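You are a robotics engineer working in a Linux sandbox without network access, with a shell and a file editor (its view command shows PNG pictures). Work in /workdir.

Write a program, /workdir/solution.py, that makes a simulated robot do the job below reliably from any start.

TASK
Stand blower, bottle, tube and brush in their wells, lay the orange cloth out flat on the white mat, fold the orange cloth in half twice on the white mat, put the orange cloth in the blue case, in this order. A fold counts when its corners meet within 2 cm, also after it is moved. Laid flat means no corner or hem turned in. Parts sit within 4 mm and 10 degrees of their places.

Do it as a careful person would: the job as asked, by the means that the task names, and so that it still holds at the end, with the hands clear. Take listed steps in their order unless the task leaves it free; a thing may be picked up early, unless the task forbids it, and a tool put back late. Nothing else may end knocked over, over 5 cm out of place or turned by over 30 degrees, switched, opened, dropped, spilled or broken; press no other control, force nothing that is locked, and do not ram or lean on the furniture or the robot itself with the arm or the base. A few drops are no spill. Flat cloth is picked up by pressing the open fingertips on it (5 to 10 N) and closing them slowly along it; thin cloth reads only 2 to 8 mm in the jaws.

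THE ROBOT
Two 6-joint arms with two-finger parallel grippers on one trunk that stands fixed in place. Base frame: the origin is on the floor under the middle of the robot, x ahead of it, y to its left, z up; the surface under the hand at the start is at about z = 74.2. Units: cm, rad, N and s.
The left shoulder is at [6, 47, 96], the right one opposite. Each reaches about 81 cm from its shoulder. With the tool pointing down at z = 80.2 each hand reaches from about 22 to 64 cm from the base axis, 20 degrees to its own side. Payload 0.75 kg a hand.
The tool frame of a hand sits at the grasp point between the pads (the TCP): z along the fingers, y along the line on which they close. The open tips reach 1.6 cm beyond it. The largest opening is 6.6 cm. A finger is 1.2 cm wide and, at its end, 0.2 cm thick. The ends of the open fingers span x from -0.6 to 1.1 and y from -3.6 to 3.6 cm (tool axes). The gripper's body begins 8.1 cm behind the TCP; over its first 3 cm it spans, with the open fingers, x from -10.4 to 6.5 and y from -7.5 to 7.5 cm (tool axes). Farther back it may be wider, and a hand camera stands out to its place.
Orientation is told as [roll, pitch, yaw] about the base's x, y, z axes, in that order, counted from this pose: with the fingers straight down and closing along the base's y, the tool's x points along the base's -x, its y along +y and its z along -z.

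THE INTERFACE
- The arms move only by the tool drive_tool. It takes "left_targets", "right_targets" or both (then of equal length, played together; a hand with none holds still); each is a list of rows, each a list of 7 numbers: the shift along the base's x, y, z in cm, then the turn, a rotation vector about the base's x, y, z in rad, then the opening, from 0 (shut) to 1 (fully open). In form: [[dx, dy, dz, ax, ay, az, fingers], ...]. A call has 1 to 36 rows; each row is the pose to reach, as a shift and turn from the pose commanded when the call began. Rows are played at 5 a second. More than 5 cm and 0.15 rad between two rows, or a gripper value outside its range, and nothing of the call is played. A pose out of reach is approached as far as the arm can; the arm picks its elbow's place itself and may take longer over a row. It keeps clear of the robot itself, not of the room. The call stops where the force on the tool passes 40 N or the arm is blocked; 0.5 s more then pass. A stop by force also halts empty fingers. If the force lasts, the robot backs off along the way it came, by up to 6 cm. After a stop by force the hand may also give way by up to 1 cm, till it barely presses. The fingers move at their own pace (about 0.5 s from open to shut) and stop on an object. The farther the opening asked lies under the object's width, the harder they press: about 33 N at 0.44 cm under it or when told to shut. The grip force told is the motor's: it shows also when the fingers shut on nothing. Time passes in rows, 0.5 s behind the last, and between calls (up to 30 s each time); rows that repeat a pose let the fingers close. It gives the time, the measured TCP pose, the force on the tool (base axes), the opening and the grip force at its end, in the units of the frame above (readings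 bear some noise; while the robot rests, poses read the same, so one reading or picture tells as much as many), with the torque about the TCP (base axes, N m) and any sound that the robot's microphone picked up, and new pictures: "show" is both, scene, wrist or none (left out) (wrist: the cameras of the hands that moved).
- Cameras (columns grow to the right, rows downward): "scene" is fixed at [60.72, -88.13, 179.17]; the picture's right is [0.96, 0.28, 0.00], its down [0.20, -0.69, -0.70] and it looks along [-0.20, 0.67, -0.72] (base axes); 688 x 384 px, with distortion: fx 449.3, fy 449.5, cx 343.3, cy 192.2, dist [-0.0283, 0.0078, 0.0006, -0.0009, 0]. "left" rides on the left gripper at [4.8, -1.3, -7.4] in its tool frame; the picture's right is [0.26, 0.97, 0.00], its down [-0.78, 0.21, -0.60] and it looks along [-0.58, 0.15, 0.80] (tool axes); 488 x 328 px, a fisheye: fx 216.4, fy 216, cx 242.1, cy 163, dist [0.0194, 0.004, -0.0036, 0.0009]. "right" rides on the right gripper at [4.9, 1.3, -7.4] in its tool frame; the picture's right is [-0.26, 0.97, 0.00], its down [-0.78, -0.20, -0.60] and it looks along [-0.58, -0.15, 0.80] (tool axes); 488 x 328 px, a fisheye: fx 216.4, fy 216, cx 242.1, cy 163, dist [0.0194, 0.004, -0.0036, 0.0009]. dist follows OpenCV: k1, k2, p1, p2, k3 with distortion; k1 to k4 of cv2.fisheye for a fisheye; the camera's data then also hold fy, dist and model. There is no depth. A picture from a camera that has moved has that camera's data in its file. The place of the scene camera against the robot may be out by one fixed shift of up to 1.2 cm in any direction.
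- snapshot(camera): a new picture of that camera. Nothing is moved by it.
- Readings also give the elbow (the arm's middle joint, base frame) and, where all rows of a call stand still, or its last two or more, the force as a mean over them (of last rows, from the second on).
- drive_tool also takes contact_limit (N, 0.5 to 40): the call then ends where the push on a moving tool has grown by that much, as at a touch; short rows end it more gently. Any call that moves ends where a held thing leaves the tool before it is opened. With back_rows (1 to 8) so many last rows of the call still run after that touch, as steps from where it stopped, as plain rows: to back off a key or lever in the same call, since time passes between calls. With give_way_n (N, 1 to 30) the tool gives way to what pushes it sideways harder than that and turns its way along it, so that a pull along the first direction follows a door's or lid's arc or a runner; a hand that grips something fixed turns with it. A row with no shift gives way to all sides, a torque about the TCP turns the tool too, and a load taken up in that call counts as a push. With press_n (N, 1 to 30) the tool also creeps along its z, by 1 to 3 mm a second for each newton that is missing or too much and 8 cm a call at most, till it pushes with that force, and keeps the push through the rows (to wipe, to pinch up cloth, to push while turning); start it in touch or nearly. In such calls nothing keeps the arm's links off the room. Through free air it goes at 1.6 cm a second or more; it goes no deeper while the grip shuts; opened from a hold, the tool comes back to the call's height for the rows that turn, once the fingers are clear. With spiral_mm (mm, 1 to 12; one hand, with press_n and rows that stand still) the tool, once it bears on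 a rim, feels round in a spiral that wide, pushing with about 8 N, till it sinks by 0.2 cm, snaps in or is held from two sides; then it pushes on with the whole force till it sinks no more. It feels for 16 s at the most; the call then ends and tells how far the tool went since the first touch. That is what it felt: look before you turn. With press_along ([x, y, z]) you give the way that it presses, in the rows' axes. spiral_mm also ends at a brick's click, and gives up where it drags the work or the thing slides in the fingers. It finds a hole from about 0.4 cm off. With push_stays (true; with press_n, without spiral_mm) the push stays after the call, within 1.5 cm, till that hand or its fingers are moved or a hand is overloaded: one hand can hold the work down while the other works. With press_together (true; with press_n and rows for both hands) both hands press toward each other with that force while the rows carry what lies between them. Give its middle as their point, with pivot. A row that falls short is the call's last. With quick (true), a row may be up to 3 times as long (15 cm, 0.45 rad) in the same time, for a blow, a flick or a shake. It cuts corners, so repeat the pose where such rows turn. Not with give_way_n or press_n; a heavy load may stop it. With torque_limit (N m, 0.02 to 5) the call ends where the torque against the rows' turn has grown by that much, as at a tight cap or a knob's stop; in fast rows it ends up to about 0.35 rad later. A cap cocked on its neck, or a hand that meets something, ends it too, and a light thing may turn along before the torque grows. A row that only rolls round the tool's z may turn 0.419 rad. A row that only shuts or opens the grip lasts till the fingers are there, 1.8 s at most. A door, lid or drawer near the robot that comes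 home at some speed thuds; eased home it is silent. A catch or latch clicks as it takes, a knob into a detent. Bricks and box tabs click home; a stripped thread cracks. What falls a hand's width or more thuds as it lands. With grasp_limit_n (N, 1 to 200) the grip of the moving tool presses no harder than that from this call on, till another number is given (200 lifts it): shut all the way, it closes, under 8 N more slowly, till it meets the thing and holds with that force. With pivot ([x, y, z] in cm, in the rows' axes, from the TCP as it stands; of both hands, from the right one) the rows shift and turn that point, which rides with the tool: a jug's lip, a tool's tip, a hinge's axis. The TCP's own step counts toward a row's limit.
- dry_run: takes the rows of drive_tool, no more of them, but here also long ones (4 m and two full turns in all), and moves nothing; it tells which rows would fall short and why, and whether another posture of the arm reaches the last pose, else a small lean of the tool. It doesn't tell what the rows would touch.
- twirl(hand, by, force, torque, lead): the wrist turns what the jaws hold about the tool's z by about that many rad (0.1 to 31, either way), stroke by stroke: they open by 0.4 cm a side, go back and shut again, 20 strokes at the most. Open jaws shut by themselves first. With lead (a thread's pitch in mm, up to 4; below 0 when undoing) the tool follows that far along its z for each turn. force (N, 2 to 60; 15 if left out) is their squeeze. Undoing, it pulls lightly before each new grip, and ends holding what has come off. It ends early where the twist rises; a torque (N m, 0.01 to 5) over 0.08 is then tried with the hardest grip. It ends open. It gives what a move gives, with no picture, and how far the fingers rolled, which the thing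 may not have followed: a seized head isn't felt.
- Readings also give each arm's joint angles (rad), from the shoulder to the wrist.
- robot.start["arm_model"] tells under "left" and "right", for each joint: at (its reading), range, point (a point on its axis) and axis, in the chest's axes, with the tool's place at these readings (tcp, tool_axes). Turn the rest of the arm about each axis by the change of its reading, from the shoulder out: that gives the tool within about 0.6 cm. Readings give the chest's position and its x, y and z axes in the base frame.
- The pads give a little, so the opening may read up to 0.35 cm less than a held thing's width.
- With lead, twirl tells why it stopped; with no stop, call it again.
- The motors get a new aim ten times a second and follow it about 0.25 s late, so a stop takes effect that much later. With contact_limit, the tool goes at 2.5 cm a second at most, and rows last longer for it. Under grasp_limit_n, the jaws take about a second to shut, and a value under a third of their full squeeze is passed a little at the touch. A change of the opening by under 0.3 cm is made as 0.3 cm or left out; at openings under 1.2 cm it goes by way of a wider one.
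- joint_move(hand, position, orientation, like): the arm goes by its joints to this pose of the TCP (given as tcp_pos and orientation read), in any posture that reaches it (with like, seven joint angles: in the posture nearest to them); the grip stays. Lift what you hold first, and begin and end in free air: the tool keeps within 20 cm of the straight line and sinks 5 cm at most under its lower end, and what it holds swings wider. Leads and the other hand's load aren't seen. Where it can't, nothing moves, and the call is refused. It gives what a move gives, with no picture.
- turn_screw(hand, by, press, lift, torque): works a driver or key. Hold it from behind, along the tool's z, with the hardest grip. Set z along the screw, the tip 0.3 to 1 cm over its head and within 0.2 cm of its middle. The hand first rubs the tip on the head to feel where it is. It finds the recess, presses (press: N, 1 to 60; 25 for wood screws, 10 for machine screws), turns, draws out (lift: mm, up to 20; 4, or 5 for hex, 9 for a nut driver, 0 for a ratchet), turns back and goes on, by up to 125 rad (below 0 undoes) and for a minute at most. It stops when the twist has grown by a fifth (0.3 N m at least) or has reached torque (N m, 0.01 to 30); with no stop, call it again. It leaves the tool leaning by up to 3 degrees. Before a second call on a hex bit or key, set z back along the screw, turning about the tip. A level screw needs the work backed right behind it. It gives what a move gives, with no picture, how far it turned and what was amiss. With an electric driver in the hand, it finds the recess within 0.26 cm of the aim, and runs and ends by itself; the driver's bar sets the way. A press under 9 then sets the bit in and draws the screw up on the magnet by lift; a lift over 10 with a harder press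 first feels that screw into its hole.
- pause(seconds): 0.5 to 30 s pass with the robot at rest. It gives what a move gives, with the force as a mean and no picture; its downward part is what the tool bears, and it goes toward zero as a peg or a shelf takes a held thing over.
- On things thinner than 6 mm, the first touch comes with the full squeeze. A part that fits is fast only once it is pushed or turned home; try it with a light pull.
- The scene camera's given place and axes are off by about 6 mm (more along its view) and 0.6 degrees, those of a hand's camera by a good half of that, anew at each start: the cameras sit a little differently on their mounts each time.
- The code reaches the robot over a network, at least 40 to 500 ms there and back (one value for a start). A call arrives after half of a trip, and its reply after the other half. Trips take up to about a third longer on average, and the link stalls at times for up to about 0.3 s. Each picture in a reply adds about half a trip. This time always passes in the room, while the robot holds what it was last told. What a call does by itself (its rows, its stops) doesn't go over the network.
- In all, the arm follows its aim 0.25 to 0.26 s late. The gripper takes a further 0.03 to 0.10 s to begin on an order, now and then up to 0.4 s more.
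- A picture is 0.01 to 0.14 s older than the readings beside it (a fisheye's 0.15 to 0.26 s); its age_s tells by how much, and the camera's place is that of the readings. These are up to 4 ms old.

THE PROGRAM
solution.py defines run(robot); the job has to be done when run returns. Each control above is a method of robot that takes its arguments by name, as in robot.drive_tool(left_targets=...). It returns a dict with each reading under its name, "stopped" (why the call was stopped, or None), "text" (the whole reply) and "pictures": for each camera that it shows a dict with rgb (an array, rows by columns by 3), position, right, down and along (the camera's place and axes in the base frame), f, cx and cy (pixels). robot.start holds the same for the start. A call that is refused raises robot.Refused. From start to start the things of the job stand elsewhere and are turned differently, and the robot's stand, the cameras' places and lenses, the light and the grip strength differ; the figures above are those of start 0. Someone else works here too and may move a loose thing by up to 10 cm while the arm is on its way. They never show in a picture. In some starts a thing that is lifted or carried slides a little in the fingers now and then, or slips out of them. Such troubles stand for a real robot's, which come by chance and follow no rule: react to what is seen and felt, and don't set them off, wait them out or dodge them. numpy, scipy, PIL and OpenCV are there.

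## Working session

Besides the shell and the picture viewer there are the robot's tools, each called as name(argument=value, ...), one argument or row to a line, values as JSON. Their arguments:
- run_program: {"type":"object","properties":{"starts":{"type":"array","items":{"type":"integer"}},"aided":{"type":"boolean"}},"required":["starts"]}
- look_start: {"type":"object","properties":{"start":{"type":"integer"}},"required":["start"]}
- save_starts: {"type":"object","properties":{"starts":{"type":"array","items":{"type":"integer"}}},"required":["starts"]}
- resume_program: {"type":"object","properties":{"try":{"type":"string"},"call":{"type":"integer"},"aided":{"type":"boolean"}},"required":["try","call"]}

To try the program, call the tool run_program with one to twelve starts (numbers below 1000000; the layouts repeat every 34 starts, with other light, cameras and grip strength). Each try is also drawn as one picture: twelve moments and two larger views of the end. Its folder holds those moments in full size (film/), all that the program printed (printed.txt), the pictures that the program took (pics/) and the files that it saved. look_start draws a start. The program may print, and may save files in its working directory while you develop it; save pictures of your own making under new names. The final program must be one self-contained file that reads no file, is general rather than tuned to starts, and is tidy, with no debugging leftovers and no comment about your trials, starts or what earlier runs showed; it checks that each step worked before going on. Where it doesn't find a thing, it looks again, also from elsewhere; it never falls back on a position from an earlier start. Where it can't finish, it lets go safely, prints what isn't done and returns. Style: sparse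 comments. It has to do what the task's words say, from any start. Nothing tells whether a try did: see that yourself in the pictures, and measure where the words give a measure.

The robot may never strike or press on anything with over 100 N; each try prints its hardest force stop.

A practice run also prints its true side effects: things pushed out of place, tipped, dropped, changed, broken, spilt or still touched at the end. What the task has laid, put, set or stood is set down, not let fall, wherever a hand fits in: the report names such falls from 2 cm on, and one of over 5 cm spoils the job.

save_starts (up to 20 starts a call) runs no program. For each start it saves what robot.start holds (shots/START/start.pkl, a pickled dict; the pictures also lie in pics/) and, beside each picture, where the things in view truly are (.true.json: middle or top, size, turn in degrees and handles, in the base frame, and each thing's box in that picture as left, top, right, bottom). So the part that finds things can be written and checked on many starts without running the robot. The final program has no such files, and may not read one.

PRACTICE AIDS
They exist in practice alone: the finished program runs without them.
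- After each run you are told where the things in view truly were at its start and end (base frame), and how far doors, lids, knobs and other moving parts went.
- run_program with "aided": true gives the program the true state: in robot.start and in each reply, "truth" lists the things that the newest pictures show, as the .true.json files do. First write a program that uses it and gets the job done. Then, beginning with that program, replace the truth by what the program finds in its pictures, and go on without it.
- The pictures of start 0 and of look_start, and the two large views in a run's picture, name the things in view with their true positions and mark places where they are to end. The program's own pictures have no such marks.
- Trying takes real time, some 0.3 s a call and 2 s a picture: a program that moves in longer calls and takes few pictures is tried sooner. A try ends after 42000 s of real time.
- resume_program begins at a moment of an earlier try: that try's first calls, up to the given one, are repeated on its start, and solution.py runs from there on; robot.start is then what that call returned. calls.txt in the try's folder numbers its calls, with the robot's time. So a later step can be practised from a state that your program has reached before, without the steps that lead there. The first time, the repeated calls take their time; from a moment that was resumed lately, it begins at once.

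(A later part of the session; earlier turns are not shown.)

View /workdir/v/a.png

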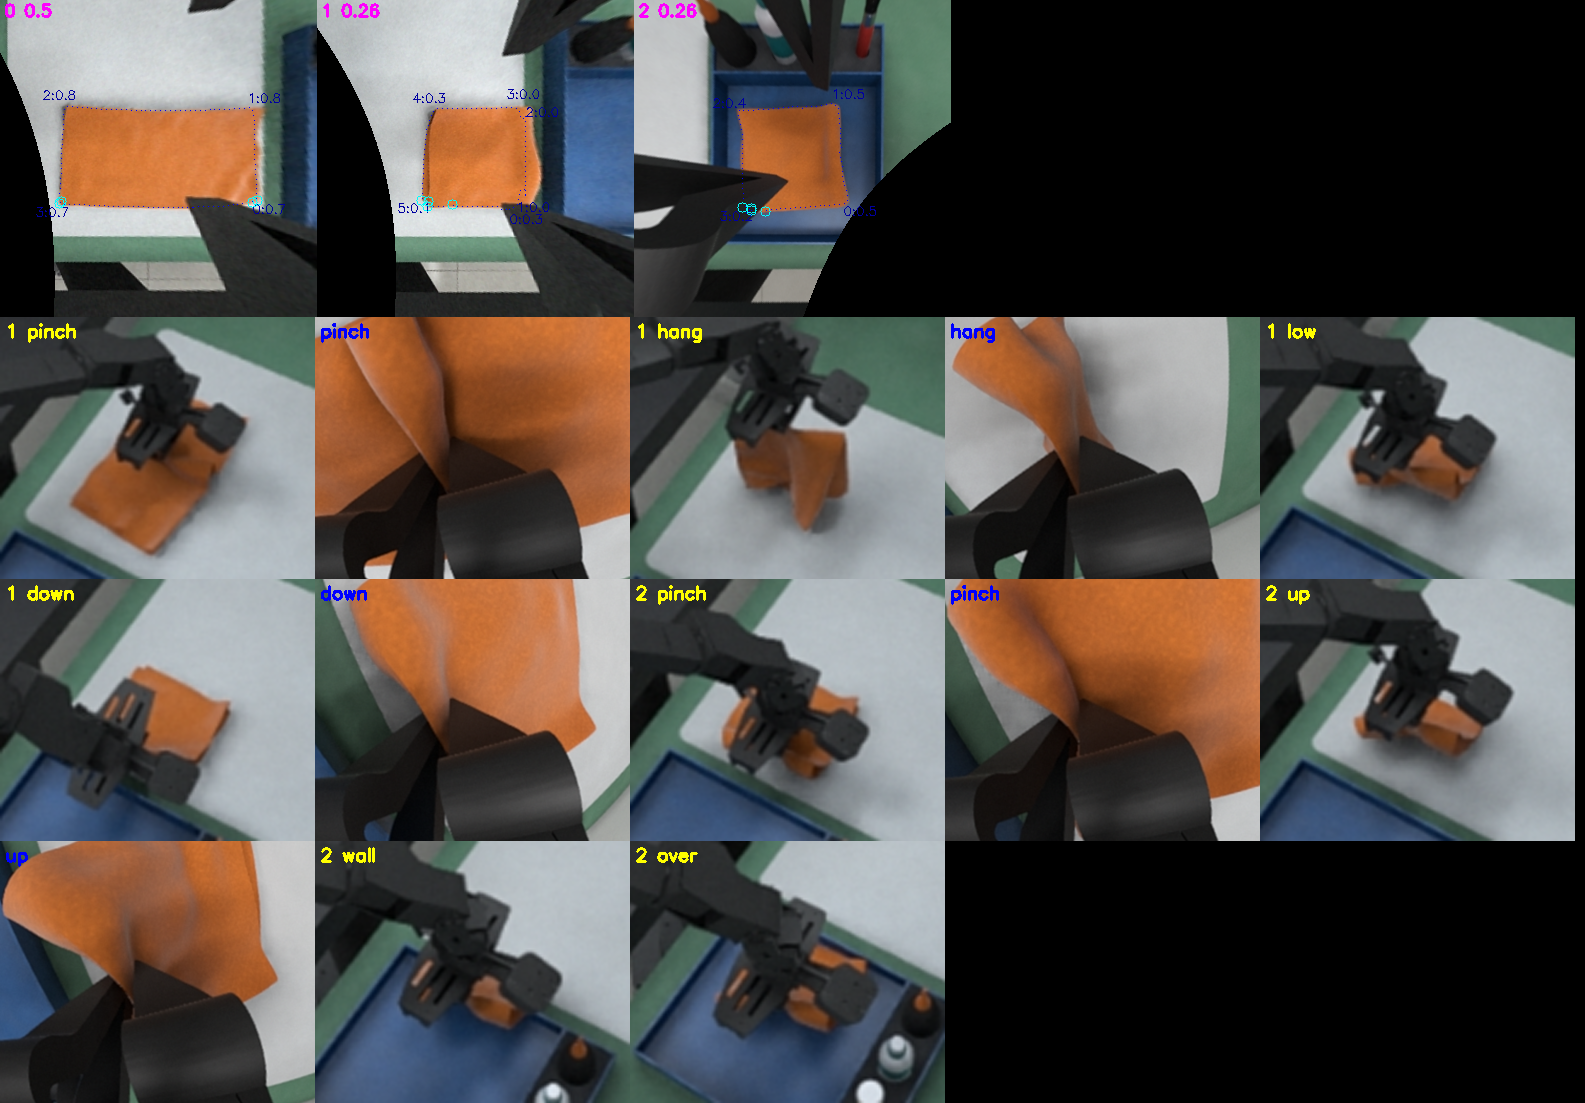

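```bash
cd /workdir && ls && wc -l src/*.py && cat build.sh && cat src/g_fold.py && cat e31.py
```

```text
both.py
build.sh
cal1.pkl
cal1.py
cal13.pkl
cal2.py
cam0.py
cloth.py
dev.py
e1.py
e10.py
e11.py
e12.py
e13.py
e14.py
e15.py
e16.py
e17.py
e18.py
e19.py
e2.py
e20.py
e21.py
e22.py
e23.py
e24.py
e25.py
e26.py
e27.py
e28.py
e29.py
e3.py
e30.py
e31.py
e4.py
e5.py
e6.py
e7.py
e8.py
e9.py
full.py
kin0.py
lib.py
notes.py
pics
runs
shots
show.sh
solution.py
src
src_bak1
src_bak2
src_bak3
start0
t.py
t2.py
t3.py
v
   649 src/a_core.py
    90 src/b_survey.py
   217 src/c_things.py
   487 src/d_items.py
   128 src/e_outline.py
   316 src/f_cloth.py
    80 src/g_fold.py
    65 src/h_job.py
    15 src/z_run.py
  2047 total
#!/bin/bash
# usage: build.sh [experiment.py]
cd /workdir
if [ -n "$1" ]; then cat src/[a-y]_*.py dev.py "$1" > solution.py; else cat src/[a-z]_*.py | grep -v "#D$" > solution.py; fi
cat src/[a-y]_*.py dev.py > lib.py
python3 -c "import ast;ast.parse(open('solution.py').read())"


# ---------------------------------------------------------------- folding the cloth and putting it away

class Folder(Spreader):
    """A fold is made by hanging the cloth from its middle line and laying it down, which lines the halves up by itself."""

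    def fold_place(self):
        """Where the middle of the halved cloth is to lie, within easy reach of the right hand."""
        return self.mat.point(max(-10.3, self.mat.local([37.0, 0.0])[0]), -3.5)

    def fold(self, grips, end, way, low, lean):
        """Hangs the pinched cloth and lays it down while drawing it along way, until the middle of the hands is at end."""
        first = np.mean([arm.tip for arm in grips], 0)
        offsets = {arm: 0.98 * at_height(arm.tip - first, 0.0) for arm in grips}
        turn = wrap(bearing(way) - next(iter(grips.values())).closing, np.pi)
        leans = dict.fromkeys(grips, -lean * way)

        def along(*places, **options):
            self.draw({arm: [(at_height(point, MAT_Z + z) + rot(UP * share * turn) @ offsets[arm], grip.closing + share * turn)
                             for point, z, share in places] for arm, grip in grips.items()}, step=1.5, **options)

        self.cloth_at = end - 5 * way
        along((first, 17, 0))
        along((end - 20 * way, 17, 1), leans=leans, rest=4)
        log("  hang", ct(self), [a.opening for a in grips]); snap(self, "hang")  #D
        along(*[(end - back * way, z, 1) for back, z in ((18.4, 14), (14, 11), (4, 4), (0, low))], leans=leans)
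        log("  down", ct(self))  #D
        self.release(dict.fromkeys(grips, 4 * way + 5 * lean * UP), leans)

    def first_fold(self, outline):
        near_right, far_right, far_left, near_left = outline.quad()
        middles = (near_left + far_left) / 2, (near_right + far_right) / 2
        across = unit(middles[0] - middles[1])
        grips = {arm: Grip(middle - 2 * arm.side * across, bearing(across) - arm.side * np.pi / 2, 4.0) for arm, middle in zip(self.arms, middles)}
        if not all(self.can_take(arm, grip) for arm, grip in grips.items()):
            raise OutOfReach("the cloth's sides are out of reach")
        self.pinch(grips)
        self.fold(grips, self.fold_place() + 5.3 * self.mat.R[:, 0], self.mat.R[:, 0], 1.1, 0.0)

    def second_fold(self, outline):
        """Only a wide pinch of an upright hand gathers both layers."""
        near_right, far_right, far_left, near_left = corners = outline.quad()
        along = unit(near_left + far_left - near_right - far_right)
        middle = corners.mean(0) + (1.0 - 0.7 * (self.misses % 3)) * np.cross(UP, along)
        # the left hand cannot lean back to lay the fold down, so it leaves the upper half a little longer
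        for arm, lean, shift in ((self.right, 0.5, 0.0), (self.left, 0.0, 0.5)):
            grip = Grip(middle - shift * along, bearing(along), 6.5)
            if self.can_take(arm, grip) and grip.pose[1][2, 2] < -0.96:
                self.pinch({arm: grip}, press=9, squeeze=200, thickness=0.28)
                return self.fold({arm: grip}, self.fold_place() - 9 * self.mat.R[:, 1], -self.mat.R[:, 1], 2.0, lean)
        raise OutOfReach("the cloth's middle is out of reach")

    def in_case(self, outline):
        return np.abs(self.case.local(outline.points)[:, :2]).max() < Case.HALF

    def stow(self, outline):
        """The inner finger holds the layers down while the outer one rolls the fold up; the cloth is then drawn in over the wall."""
        arm = self.right
        near_right, far_right, far_left, near_left = outline.quad()
        inward = unit(near_left + far_left - near_right - far_right)
        grip = Grip((near_right + far_right) / 2 + 1.3 * inward, bearing(inward), 5.0, 2.5 * inward)
        if not self.can_take(arm, grip):
            raise OutOfReach("the folded cloth is out of reach")
        self.pinch({arm: grip}, squeeze=200, thickness=0.28)

        def past_wall(way, z):
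            return self.case.point(0, Case.HALF - way, Case.FLOOR + z), grip.closing + wrap(self.case.yaw + np.pi / 2 - grip.closing)

        self.draw({arm: [(arm.tip - back * inward + z * UP, grip.closing) for back, z in ((1.5, 7), (2, 15))] + [past_wall(-5, 15)]},
                  step=1.5, rest=3)
        rough = Case.guess(self.scene(), self.mat)
        log("  hang", ct(self), arm.opening, rough and rough.place - self.case.place); snap(self, "hang", arm)  #D
        if rough and norm(rough.centre - self.case.centre) > 2:
            self.place_case(rough)
            self.draw({arm: [past_wall(-5, 15)]}, step=1.5, rest=3)
        self.cloth_at, leans = self.case.point(0, 0, Case.FLOOR), {arm: 0.5 * self.case.R[:, 1]}
        self.draw({arm: [past_wall(2, 10), past_wall(7, 7)]}, step=1.5)
        self.draw({arm: [past_wall(13, 4), past_wall(15.6, 2)]}, step=1.2, leans=leans)
        self.release({arm: 2.5 * (UP - self.case.R[:, 1])}, leans)
def run(robot):
    e=Exp(robot,'/workdir/runs/029_start3/packed')
    def body(c):
        c.cloth_at=c.mat.point(-6,-3); o=seen(c,32); nr,fr,fl,nl=q=o.quad(); L,R=c.arms
        u=unit(fr+fl-nr-nl); v=np.cross(UP,u); m=q.mean(0)-.7*u
        g=Grip(m,bearing(v),6.5); assert c.can_take(R,g)
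        c.pinch({R:g},9,200); rel(c,'pinch'); snap(c,'pinch',R)
        def go(*w,lean=0,**k): c.draw({R:[(m+y*v+z*UP,g.closing) for y,z in w]},step=1.5,leans={R:lean*v},**k)
        go((0,8),(3,15.5),rest=4); rel(c,'hang'); snap(c,'hang',R)
        go((1,13),(-3,10),(-9,5)); rel(c,'low'); snap(c,'low')
        go((-13.5,2),lean=.5); rel(c,'down'); snap(c,'down',R)
        c.release({R:-3*v+2.5*UP},{R:.5*v}); rel(c,'free')
        o=seen(c,27); c.park(L); log('CALL',c.ncalls)
        nr,fr,fl,nl=o.quad(); inward=unit(nl+fl-nr-fr); f=4.5; w=5.8
        g=Grip((nr+fr)/2+(f-w/2)*inward,bearing(inward),w,w/2*inward,slope=.03); assert c.can_take(R,g)
        c.pinch({R:g},5,200); rel(c,'pinch'); snap(c,'pinch',R)
        K=c.case; cl=g.closing+wrap(K.yaw+np.pi/2-g.closing)
        def at(d,z): return K.point(0,K.HALF-d,K.FLOOR+z),cl
        c.draw({R:[(R.tip+7.5*UP+inward,g.closing)]},step=1.2); rel(c,'up'); snap(c,'up',R)
        c.draw({R:[at(0,8.5),at(5,8)]},step=1.2); rel(c,'wall'); snap(c,'wall')
        c.draw({R:[at(11,5.5)]},step=1.2); rel(c,'over'); snap(c,'over')
        LL={R:.5*K.R[:,1]}
        c.draw({R:[at(15,2)]},step=1.2,leans=LL); rel(c,'down')
        c.release({R:2.5*(UP-K.R[:,1])},LL); rel(c,'free'); c.cloth_at=K.point(0,0,74.4); seen(c,27)
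    record(e.c,robot,body)
```

```bash
cd /workdir && cat src/f_cloth.py
```

```text
# ---------------------------------------------------------------- handling cloth

HAND_BALLS = np.array([(-8, 0, -11, 2.5), (-4, 0, -11, 2.5), (4.5, 0, -9, 2.5), (0, 5, -10.5, 2.5), (0, -5, -10.5, 2.5),
                       (0, 0, -12, 3.5), (0, 0, -18, 4), (0, 0, -4.5, 2.5), (0, 0, -1, 1.5)])


def hands_gap(first, second):
    a, b = (p + HAND_BALLS[:, :3] @ R.T for p, R in (first, second))
    return np.min(norm(a[:, None] - b) - HAND_BALLS[:, 3] - HAND_BALLS[:, 3:])


class Grip:
    """Where the open fingertips come down on the cloth, the bearing on which they close, and how they shift meanwhile."""

    def __init__(self, point, closing, width, drift=np.zeros(3), lean=np.zeros(3), slope=0.0):
        self.point, self.closing, self.width = at_height(point, MAT_Z), closing, width
        self.drift, self.lean, self.slope = drift, lean, slope
        self.pose = None


class ClothHands(ItemHands):
    """Looks at the cloth, pinches it and lets go of it."""

    def __init__(self, robot):
        super().__init__(robot)
        self.cloth_at = self.outline = None
        self.misses = 0

    def cloth_views(self, centre, height, dip):
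        """Pictures from two sides, by both hands where both get there."""
        poses = {arm: self.viewpoint(arm, centre, height, -arm.side * np.pi / 2 - bearing(centre - arm.shoulder), 0.7, dip)
                 for arm in self.arms if abs(centre[1]) < 22}
        if poses and None not in poses.values() and hands_gap(*poses.values()) > 2:
            self.move({arm: [(at_height(arm.pose[0], max(arm.pose[0][2], 86)), arm.pose[1]), pose] for arm, pose in poses.items()},
                      dict.fromkeys(poses, 1.0), step=3.5, rest=2)
            return [self.look(arm) for arm in self.arms]
        arm = min(self.arms, key=lambda arm: norm(centre - arm.shoulder))
        return [view for swing in (0.6, -0.6) if (view := self.look_at(arm, centre, height - 5, swing + dip - 0.37))]

    def see_cloth(self, height=37.0):
        places = [self.cloth_at] + [self.mat.point(x, y) for x, y in ((-8, 35), (0, 0), (12, 35), (-5, -30))]
        for centre in [place for place in places if place is not None]:
            try:
                outline = Outline(self.cloth_views(centre, height, 0.37), centre)
                if norm((outline.centre - centre)[:2]) > 9:
                    outline = Outline(self.cloth_views(outline.centre, height, 0.37), outline.centre)
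                if not outline.whole:
                    outline = Outline(outline.views + self.cloth_views(outline.centre, height, 0.62), outline.centre)
            except Lost:
                continue
            self.cloth_at, self.outline = outline.centre, outline
            note(self, outline)  #D
            return outline
        raise Trouble("the cloth is nowhere to be seen")

    def can_take(self, arm, grip):
        pose = grip.pose = arm.level_hand(grip.point, grip.closing, grip.lean)
        return (bool(pose) and self.room(pose) > 1 and hand_gap(pose, grip.width, self.obstacles()) > 0.5
                and arm.reaches(pose, (pose[0] + 5 * UP, pose[1])))

    def bear_down(self, rows, press=4, **options):
        """Plays rows of (shift, opening) while the fingertips press on the table."""
        targets = {arm.name + "_targets": [[*map(float, shift), 0.0, 0.0, 0.0, float(grip)] for shift, grip in steps]
                   for arm, steps in rows.items()}
        for arm, steps in rows.items():
            arm.grip = steps[-1][1]
        return self.call("drive_tool", **targets, press_n=press, press_along=[0, 0, -1], **options)["stopped"]

    def land(self, arms, press=4):
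        for _ in range(5):
            before = {arm: arm.tip[2] for arm in arms}
            self.bear_down({arm: [(np.zeros(3), arm.grip)] * 4 for arm in arms}, press)
            if all(before[arm] - arm.tip[2] < 0.04 or arm.force[2] > press + 1.5 for arm in arms):
                break

    def touch_down(self, grips, press):
        """Presses the open fingertips, both bearing alike, on the cloth."""
        tips = {arm: grip.point + abs(grip.slope) * grip.width / 2 * UP for arm, grip in grips.items()}
        axes = {arm: rot(grip.slope * heading(grip.closing - np.pi / 2)) @ grip.pose[1] for arm, grip in grips.items()}

        def above(height):
            return {arm: [(tips[arm] + height * UP - axes[arm] @ TIP, axes[arm])] for arm in grips}

        if len(grips) == 1:
            self.take_turn(*grips)
        self.move(above(10.0), dict.fromkeys(grips, 1.0), step=3)
        if any(self.outline.moved_in(self.look(arm)) for arm in grips):
            raise Lost("the cloth is not where it was")
        for _ in range(3):
            self.move(above(2.5), {arm: grip.width / FULL_OPEN for arm, grip in grips.items()}, step=2)
            self.move(above(0.5), step=1.2)
            self.land(grips, press)
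            miss = {arm: at_height(arm.tip - grip.point, 0.0) for arm, grip in grips.items()}
            log("  down", *[np.r_[miss[a][:2], slope(a), a.tip[2], a.force[2]] for a in grips])  #D
            if all(abs(arm.slope - grip.slope) < 0.014 + 0.15 * abs(grip.slope) and norm(miss[arm]) < 0.4 for arm, grip in grips.items()):
                return
            for arm, grip in grips.items():
                tips[arm] = tips[arm] - 0.8 * miss[arm]
                axes[arm] = rot(0.8 * (arm.slope - grip.slope) * np.cross(UP, axes[arm][:, 1])) @ axes[arm]

    def pinch(self, grips, press=4, squeeze=15, thickness=0.07):
        self.touch_down(grips, press)
        shares = np.r_[np.linspace(0, 1, 7)[1:], 1, 1]
        for _ in range(4):
            gaps = {arm: arm.opening * (arm.opening > 1.2) for arm in grips}
            stopped = self.bear_down({arm: [(s * gaps[arm] / grip.width * grip.drift, (1 - s) * gaps[arm] / FULL_OPEN) for s in shares]
                                      for arm, grip in grips.items()}, press, grasp_limit_n=squeeze)
            log("  closing", stopped, [(a.opening, self.reading[a.name + "_grasp_force"]) for a in grips])  #D
            if not stopped:
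                break
        self.call("pause", seconds=1.0)
        log("  pinched", [(a.opening, self.reading[a.name + "_grasp_force"]) for a in grips], self.reading["t"], ct(self))  #D
        if any(arm.opening < thickness for arm in grips):
            self.misses += 1
            self.unpinch(grips)
            raise Lost("the cloth did not come between the fingers")

    def unpinch(self, grips):
        """Opens the fingers on the table, so that they draw the pinched place smooth again."""
        self.land(grips, 3)
        shares = np.r_[np.linspace(0, 1, 7)[1:], 1]
        rows = {}
        for arm, grip in grips.items():
            back = -rot(UP * (arm.closing - grip.closing)) @ grip.drift
            rows[arm] = [(s * back, s * grip.width / FULL_OPEN) for s in shares]
        self.bear_down(rows, 3, grasp_limit_n=200)
        self.move({arm: [(arm.pose[0] + 6 * UP, arm.pose[1])] for arm in grips}, step=1.5)

    def release(self, sweeps, leans=None):
        """Opens a little and smooths the pinched place down along each hand's sweep."""
        self.fingers(dict.fromkeys(sweeps, 0.3), grasp_limit_n=200)
        self.trace({arm: [(arm.tip + sweep + rise * UP, arm.closing) for rise in (0, 7)] for arm, sweep in sweeps.items()},
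                   step=1.0, leans=leans)

    def draw(self, routes, **options):
        """Moves hands that hold cloth."""
        stopped = self.trace(routes, **options)
        if stopped or any(arm.opening < 0.04 for arm in routes):
            log("  draw", stopped, [a.opening for a in routes])  #D
            raise Lost("the cloth has slipped")

    def drop_safely(self):
        """Lays down on the mat whatever cloth is still in a hand."""
        holding = [arm for arm in self.arms if arm.grip == 0 and arm.opening > 0.04]
        empty = [arm for arm in self.arms if arm not in holding]
        if empty:
            self.park(*empty)
            self.fingers(dict.fromkeys(empty, 1.0), grasp_limit_n=200)
        if holding:
            middle = np.mean([arm.tip for arm in holding], 0)
            place = self.mat.point(-8, 2 * sum(arm.side for arm in holding), 1.5)
            stations = at_height(middle, max(middle[2], MAT_Z + 14)), at_height(place, max(middle[2], MAT_Z + 14)), place
            self.trace({arm: [(arm.tip + station - middle, arm.closing) for station in stations] for arm in holding})
            self.release(dict.fromkeys(holding, np.zeros(3)))
            self.cloth_at = self.mat.point(-4, 0)


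# ---------------------------------------------------------------- spreading the cloth

class Spreader(ClothHands):
    """Hangs the cloth by its likeliest corners and lays it down, again and again, till it lies flat."""

    def corner_grips(self, arm, outline, vertex, toward):
        """Ways to pinch a vertex. Cloth rises in a fold when the fingers close along a hem; on the bias it only shrinks."""
        width = 3.6 + 0.7 * (self.misses % 3)
        grips = []
        for way in sorted(vertex.ways, key=lambda way: -way @ toward, reverse=self.misses % 2 == 1):
            inward = np.cross(UP, way) * np.sign(cross(vertex.outward, way))
            point = vertex.point + (width / 2 + 0.7 + 1.3 / np.tan(np.clip(vertex.angle, 0.7, 1.8))) * way + 1.3 * inward
            grips += [Grip(point, bearing(way) + flip, width, width / 2 * way) for flip in (0, np.pi)]
        for skew in np.arange(1, 13) * np.pi / 6 + np.pi / 3:
            grips.append(Grip(vertex.point - 3.4 * vertex.outward, bearing(vertex.outward) + skew, 5.2))
        for rank, grip in enumerate(grips):
            grip.rank = min(rank // 2, 3)
            if outline.depth(grip.point)[0] > 0.6 and self.case.gap(grip.point) > 4 and self.can_take(arm, grip):
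                yield grip

    @staticmethod
    def twist(arm, point, closing):
        return wrap(closing - np.pi / 2 - bearing(point - arm.shoulder))

    def turns_freely(self, arm, grip, stations):
        """Whether the wrist can follow to these (point, turn)."""
        start = self.twist(arm, grip.point, grip.closing) + bearing(grip.point - arm.shoulder)
        return all(abs(start + turn - bearing(point - arm.shoulder)) < 2.65 for point, turn in [(grip.point, 0)] + stations)

    def drape(self, outline, vertex):
        """The left hand hangs the cloth by one corner and draws it out across the mat; gives whether it could."""
        arm = self.left
        end = next((p for y in np.arange(-11, 10) if norm(((p := self.mat.point(-6, y)) - arm.shoulder)[:2]) < 66), self.mat.point(-6, 10))
        start = self.mat.point(-6, min(self.mat.local(end)[1] + 55, 47))
        turn = wrap(self.mat.yaw - np.pi / 2 - bearing(vertex.outward))
        for grip, turn in itertools.product(self.corner_grips(arm, outline, vertex, -vertex.outward), (turn, turn - 2 * np.pi * np.sign(turn))):
            early = turn - np.clip(turn, -1, 1)
            if self.turns_freely(arm, grip, [(start, early), (end, turn)]):
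                break
        else:
            return False
        log("drape", outline.vertices.index(vertex), grip.rank, self.mat.local(grip.point), grip.closing, turn)  #D
        self.pinch({arm: grip})
        early, late, way = grip.closing + early, grip.closing + turn, unit(end - start)
        self.draw({arm: [(grip.point + 12 * UP, grip.closing), (start + 42 * UP, early)]}, step=2.5)
        self.cloth_at = end - 17 * way
        self.draw({arm: [(start + 4 * way + 36 * UP, early), (start + 22 * way + 25 * UP, late),
                         (end - 7 * way + 4 * UP, late), (end + 0.6 * UP, late)]})
        self.unpinch({arm: grip})
        return True

    def lay_plan(self, outline, a, b):
        """How the left hand takes vertex a and the right hand b: grips, their turns and the way to draw; or None."""
        line = b.point - a.point
        turn = wrap(self.mat.yaw - np.pi / 2 - bearing(line))
        if abs(turn) > 1.9:
            return None
        way = -np.sign(cross(line, outline.centre - a.point))
        options = []
        for arm, vertex in zip(self.arms, (a, b)):
            own = turn + np.clip(wrap(self.mat.yaw + np.arctan2(arm.side, way) - bearing(vertex.outward) - turn), -1.2, 1.2)
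            stations = [(self.mat.point(x, 11 * arm.side), own) for x in (-20, 15)]
            options.append([(grip, own) for grip in self.corner_grips(arm, outline, vertex, arm.side * line)
                            if self.turns_freely(arm, grip, stations)][:4])
        for (left, left_turn), (right, right_turn) in sorted(itertools.product(*options), key=lambda pair: pair[0][0].rank + pair[1][0].rank):
            if hands_gap(left.pose, right.pose) > 1.5:
                return {self.left: left, self.right: right}, {self.left: left_turn, self.right: right_turn}, way
        return None

    def lay(self, grips, turns, way, taut):
        """Hangs the cloth between both hands and lays it down while drawing it away from the robot (way 1) or towards it (-1)."""
        self.pinch(grips)
        self.cloth_at = middle = self.mat.centre
        first, line = (self.left.tip + self.right.tip) / 2, self.left.tip - self.right.tip
        half, skew = norm(line) / 2, wrap(bearing(line) - np.pi / 2 - self.mat.yaw)
        # where each hand is from the held hem once the cloth hangs
        insets = {arm: 1.3 + (grip.width - 0.6) * np.cos(grip.closing + turns[arm] - self.mat.yaw) ** 2 for arm, grip in grips.items()}

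        def hold(x, z, share=1.0):
            centre = at_height(first + share * (middle + x * self.mat.R[:, 0] - first), MAT_Z + z)
            across = heading(self.mat.yaw + np.pi / 2 + (1 - share) * skew)
            return {arm: (centre + arm.side * half * across - share * way * insets[arm] * self.mat.R[:, 0], grip.closing + share * turns[arm])
                    for arm, grip in grips.items()}

        def along(*places, **options):
            self.draw({arm: [place[arm] for place in places] for arm in self.arms}, **options)

        half -= 0.5
        along(hold(0, 8, 0), hold(0, 20, 0.3), hold(0, 28, 0.65), hold(0, 33))
        while half < 17 and not taut:
            half += 0.6
            along(hold(0, 33), step=0.5)
            reached = (self.left.tip - self.right.tip) @ self.mat.R[:, 1] / 2
            pull = (self.right.force - self.left.force) @ self.mat.R[:, 1] / 2
            log("   pull", half, reached, pull)  #D
            if pull > 9 or (pull > 3 and reached < half - 0.25):
                half = reached - 0.5
                break
        log("  hang", ct(self))  #D
        ahead = middle[0]
        near, far = max(STAND_X + 4.5 - ahead, -28), min(66.5 - ahead, FAR_WALL - 9)
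        start, end = (near, np.clip(near + 37, 11, 16.5)) if way > 0 else (far, max(-16.5, far - 39))
        along(hold(start, 31))
        along(*[hold(start + share * (end - start), z) for share, z in ((0.12, 27.5), (0.3, 23), (0.5, 17), (0.9, 4), (1, 0.6))])
        self.release({arm: 4.5 * arm.side * self.mat.R[:, 1] for arm in self.arms})

    def haul(self, outline):
        """Lifts the cloth by any place that a hand can take and brings it to the mat."""
        inside = outline.grid.xy[::14, ::14][outline.mask[::14, ::14]]
        places = sorted(at_height(inside, MAT_Z), key=lambda place: norm(place - outline.centre))
        for place, arm, swing in itertools.product(places, self.arms, (0, 0.7, -0.7, 1.4, -1.4)):
            grip = Grip(place, bearing(place - arm.shoulder) + np.pi / 2 + swing, 5.0)
            if outline.depth(place)[0] > 2 and self.can_take(arm, grip) and hand_gap(grip.pose, grip.width, self.case.spheres()) > 0.5:
                log("haul", arm.name, place)  #D
                self.pinch({arm: grip}, press=7)
                self.draw({arm: [(place + 32 * UP, grip.closing)]})
                return self.drop_safely()
        raise Trouble("the cloth is out of reach")

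    def smooth(self, outline):
        """Both hands stroke outwards along the near and the far hem, which takes the creases out of the corners."""
        near_right, far_right, far_left, near_left = corners = outline.quad()
        for ends in ((far_left, far_right), (near_left, near_right)):
            across, inward = unit(ends[0] - ends[1]), unit(corners.mean(0) - np.mean(ends, 0))
            for inset in (1.6, 2.6, 3.6):
                grips, stops = ({arm: Grip(end + inset * inward - back * arm.side * across, bearing(across), 1.3)
                                 for arm, end in zip(self.arms, ends)} for back in (5.0, -0.5))
                if all(self.can_take(arm, grips[arm]) and self.can_take(arm, stops[arm]) for arm in self.arms):
                    self.touch_down(grips, 2)
                    self.bear_down({arm: [(share * (stops[arm].point - grips[arm].point), arm.grip) for share in np.linspace(0.1, 1, 10)]
                                    for arm in self.arms}, 2)
                    log("  stroked", inset, [(a.tip - stops[a].point, a.force) for a in self.arms], ct(self))  #D
                    self.move({arm: [(arm.pose[0] + 6 * UP, arm.pose[1])] for arm in self.arms}, step=1.5)
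                    break

    def pair_score(self, outline, a, b):
        """How likely two vertices are the ends of one hem, and whether that hem is seen to lie straight."""
        line = b.point - a.point
        apart = norm(line)
        in_line = min(max(way @ line for way in a.ways), -min(way @ line for way in b.ways)) > 0.96 * apart
        hem = in_line and abs(apart - SIDE) < 2
        beyond = np.mean(cross(line, outline.grid.xy[outline.mask] - a.point[:2]) > 0)
        score = (a.score + 0.15) * (b.score + 0.15) * np.exp(-abs(apart - SIDE) / 15 - min(beyond, 1 - beyond) / 0.25)
        return score * (3 if hem else 1) * (0.25 if apart > SIDE + 2 and outline.area > 380 else 1) * (1 if beyond > 0.5 else 2), hem

    def spread_once(self, outline):
        couples = [(a, b) for a, b in itertools.permutations(outline.vertices, 2) if norm(a.point - b.point) > 15 and outline.area > 260]
        for (score, hem), a, b in sorted([(self.pair_score(outline, a, b), a, b) for a, b in couples], key=lambda option: -option[0][0]):
            plan = self.lay_plan(outline, a, b)
            if plan:
                log("lay", outline.vertices.index(a), outline.vertices.index(b), score, hem, [g.rank for g in plan[0].values()], np.array([*plan[1].values()]), plan[2])  #D
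                return self.lay(*plan, hem)
        if self.case.gap(outline.centre) > 0:
            for vertex in sorted(outline.vertices, key=lambda v: -(v.score + 0.2) * norm(v.point - outline.centre) ** 2):
                if self.drape(outline, vertex):
                    return None
        return self.haul(outline)
```

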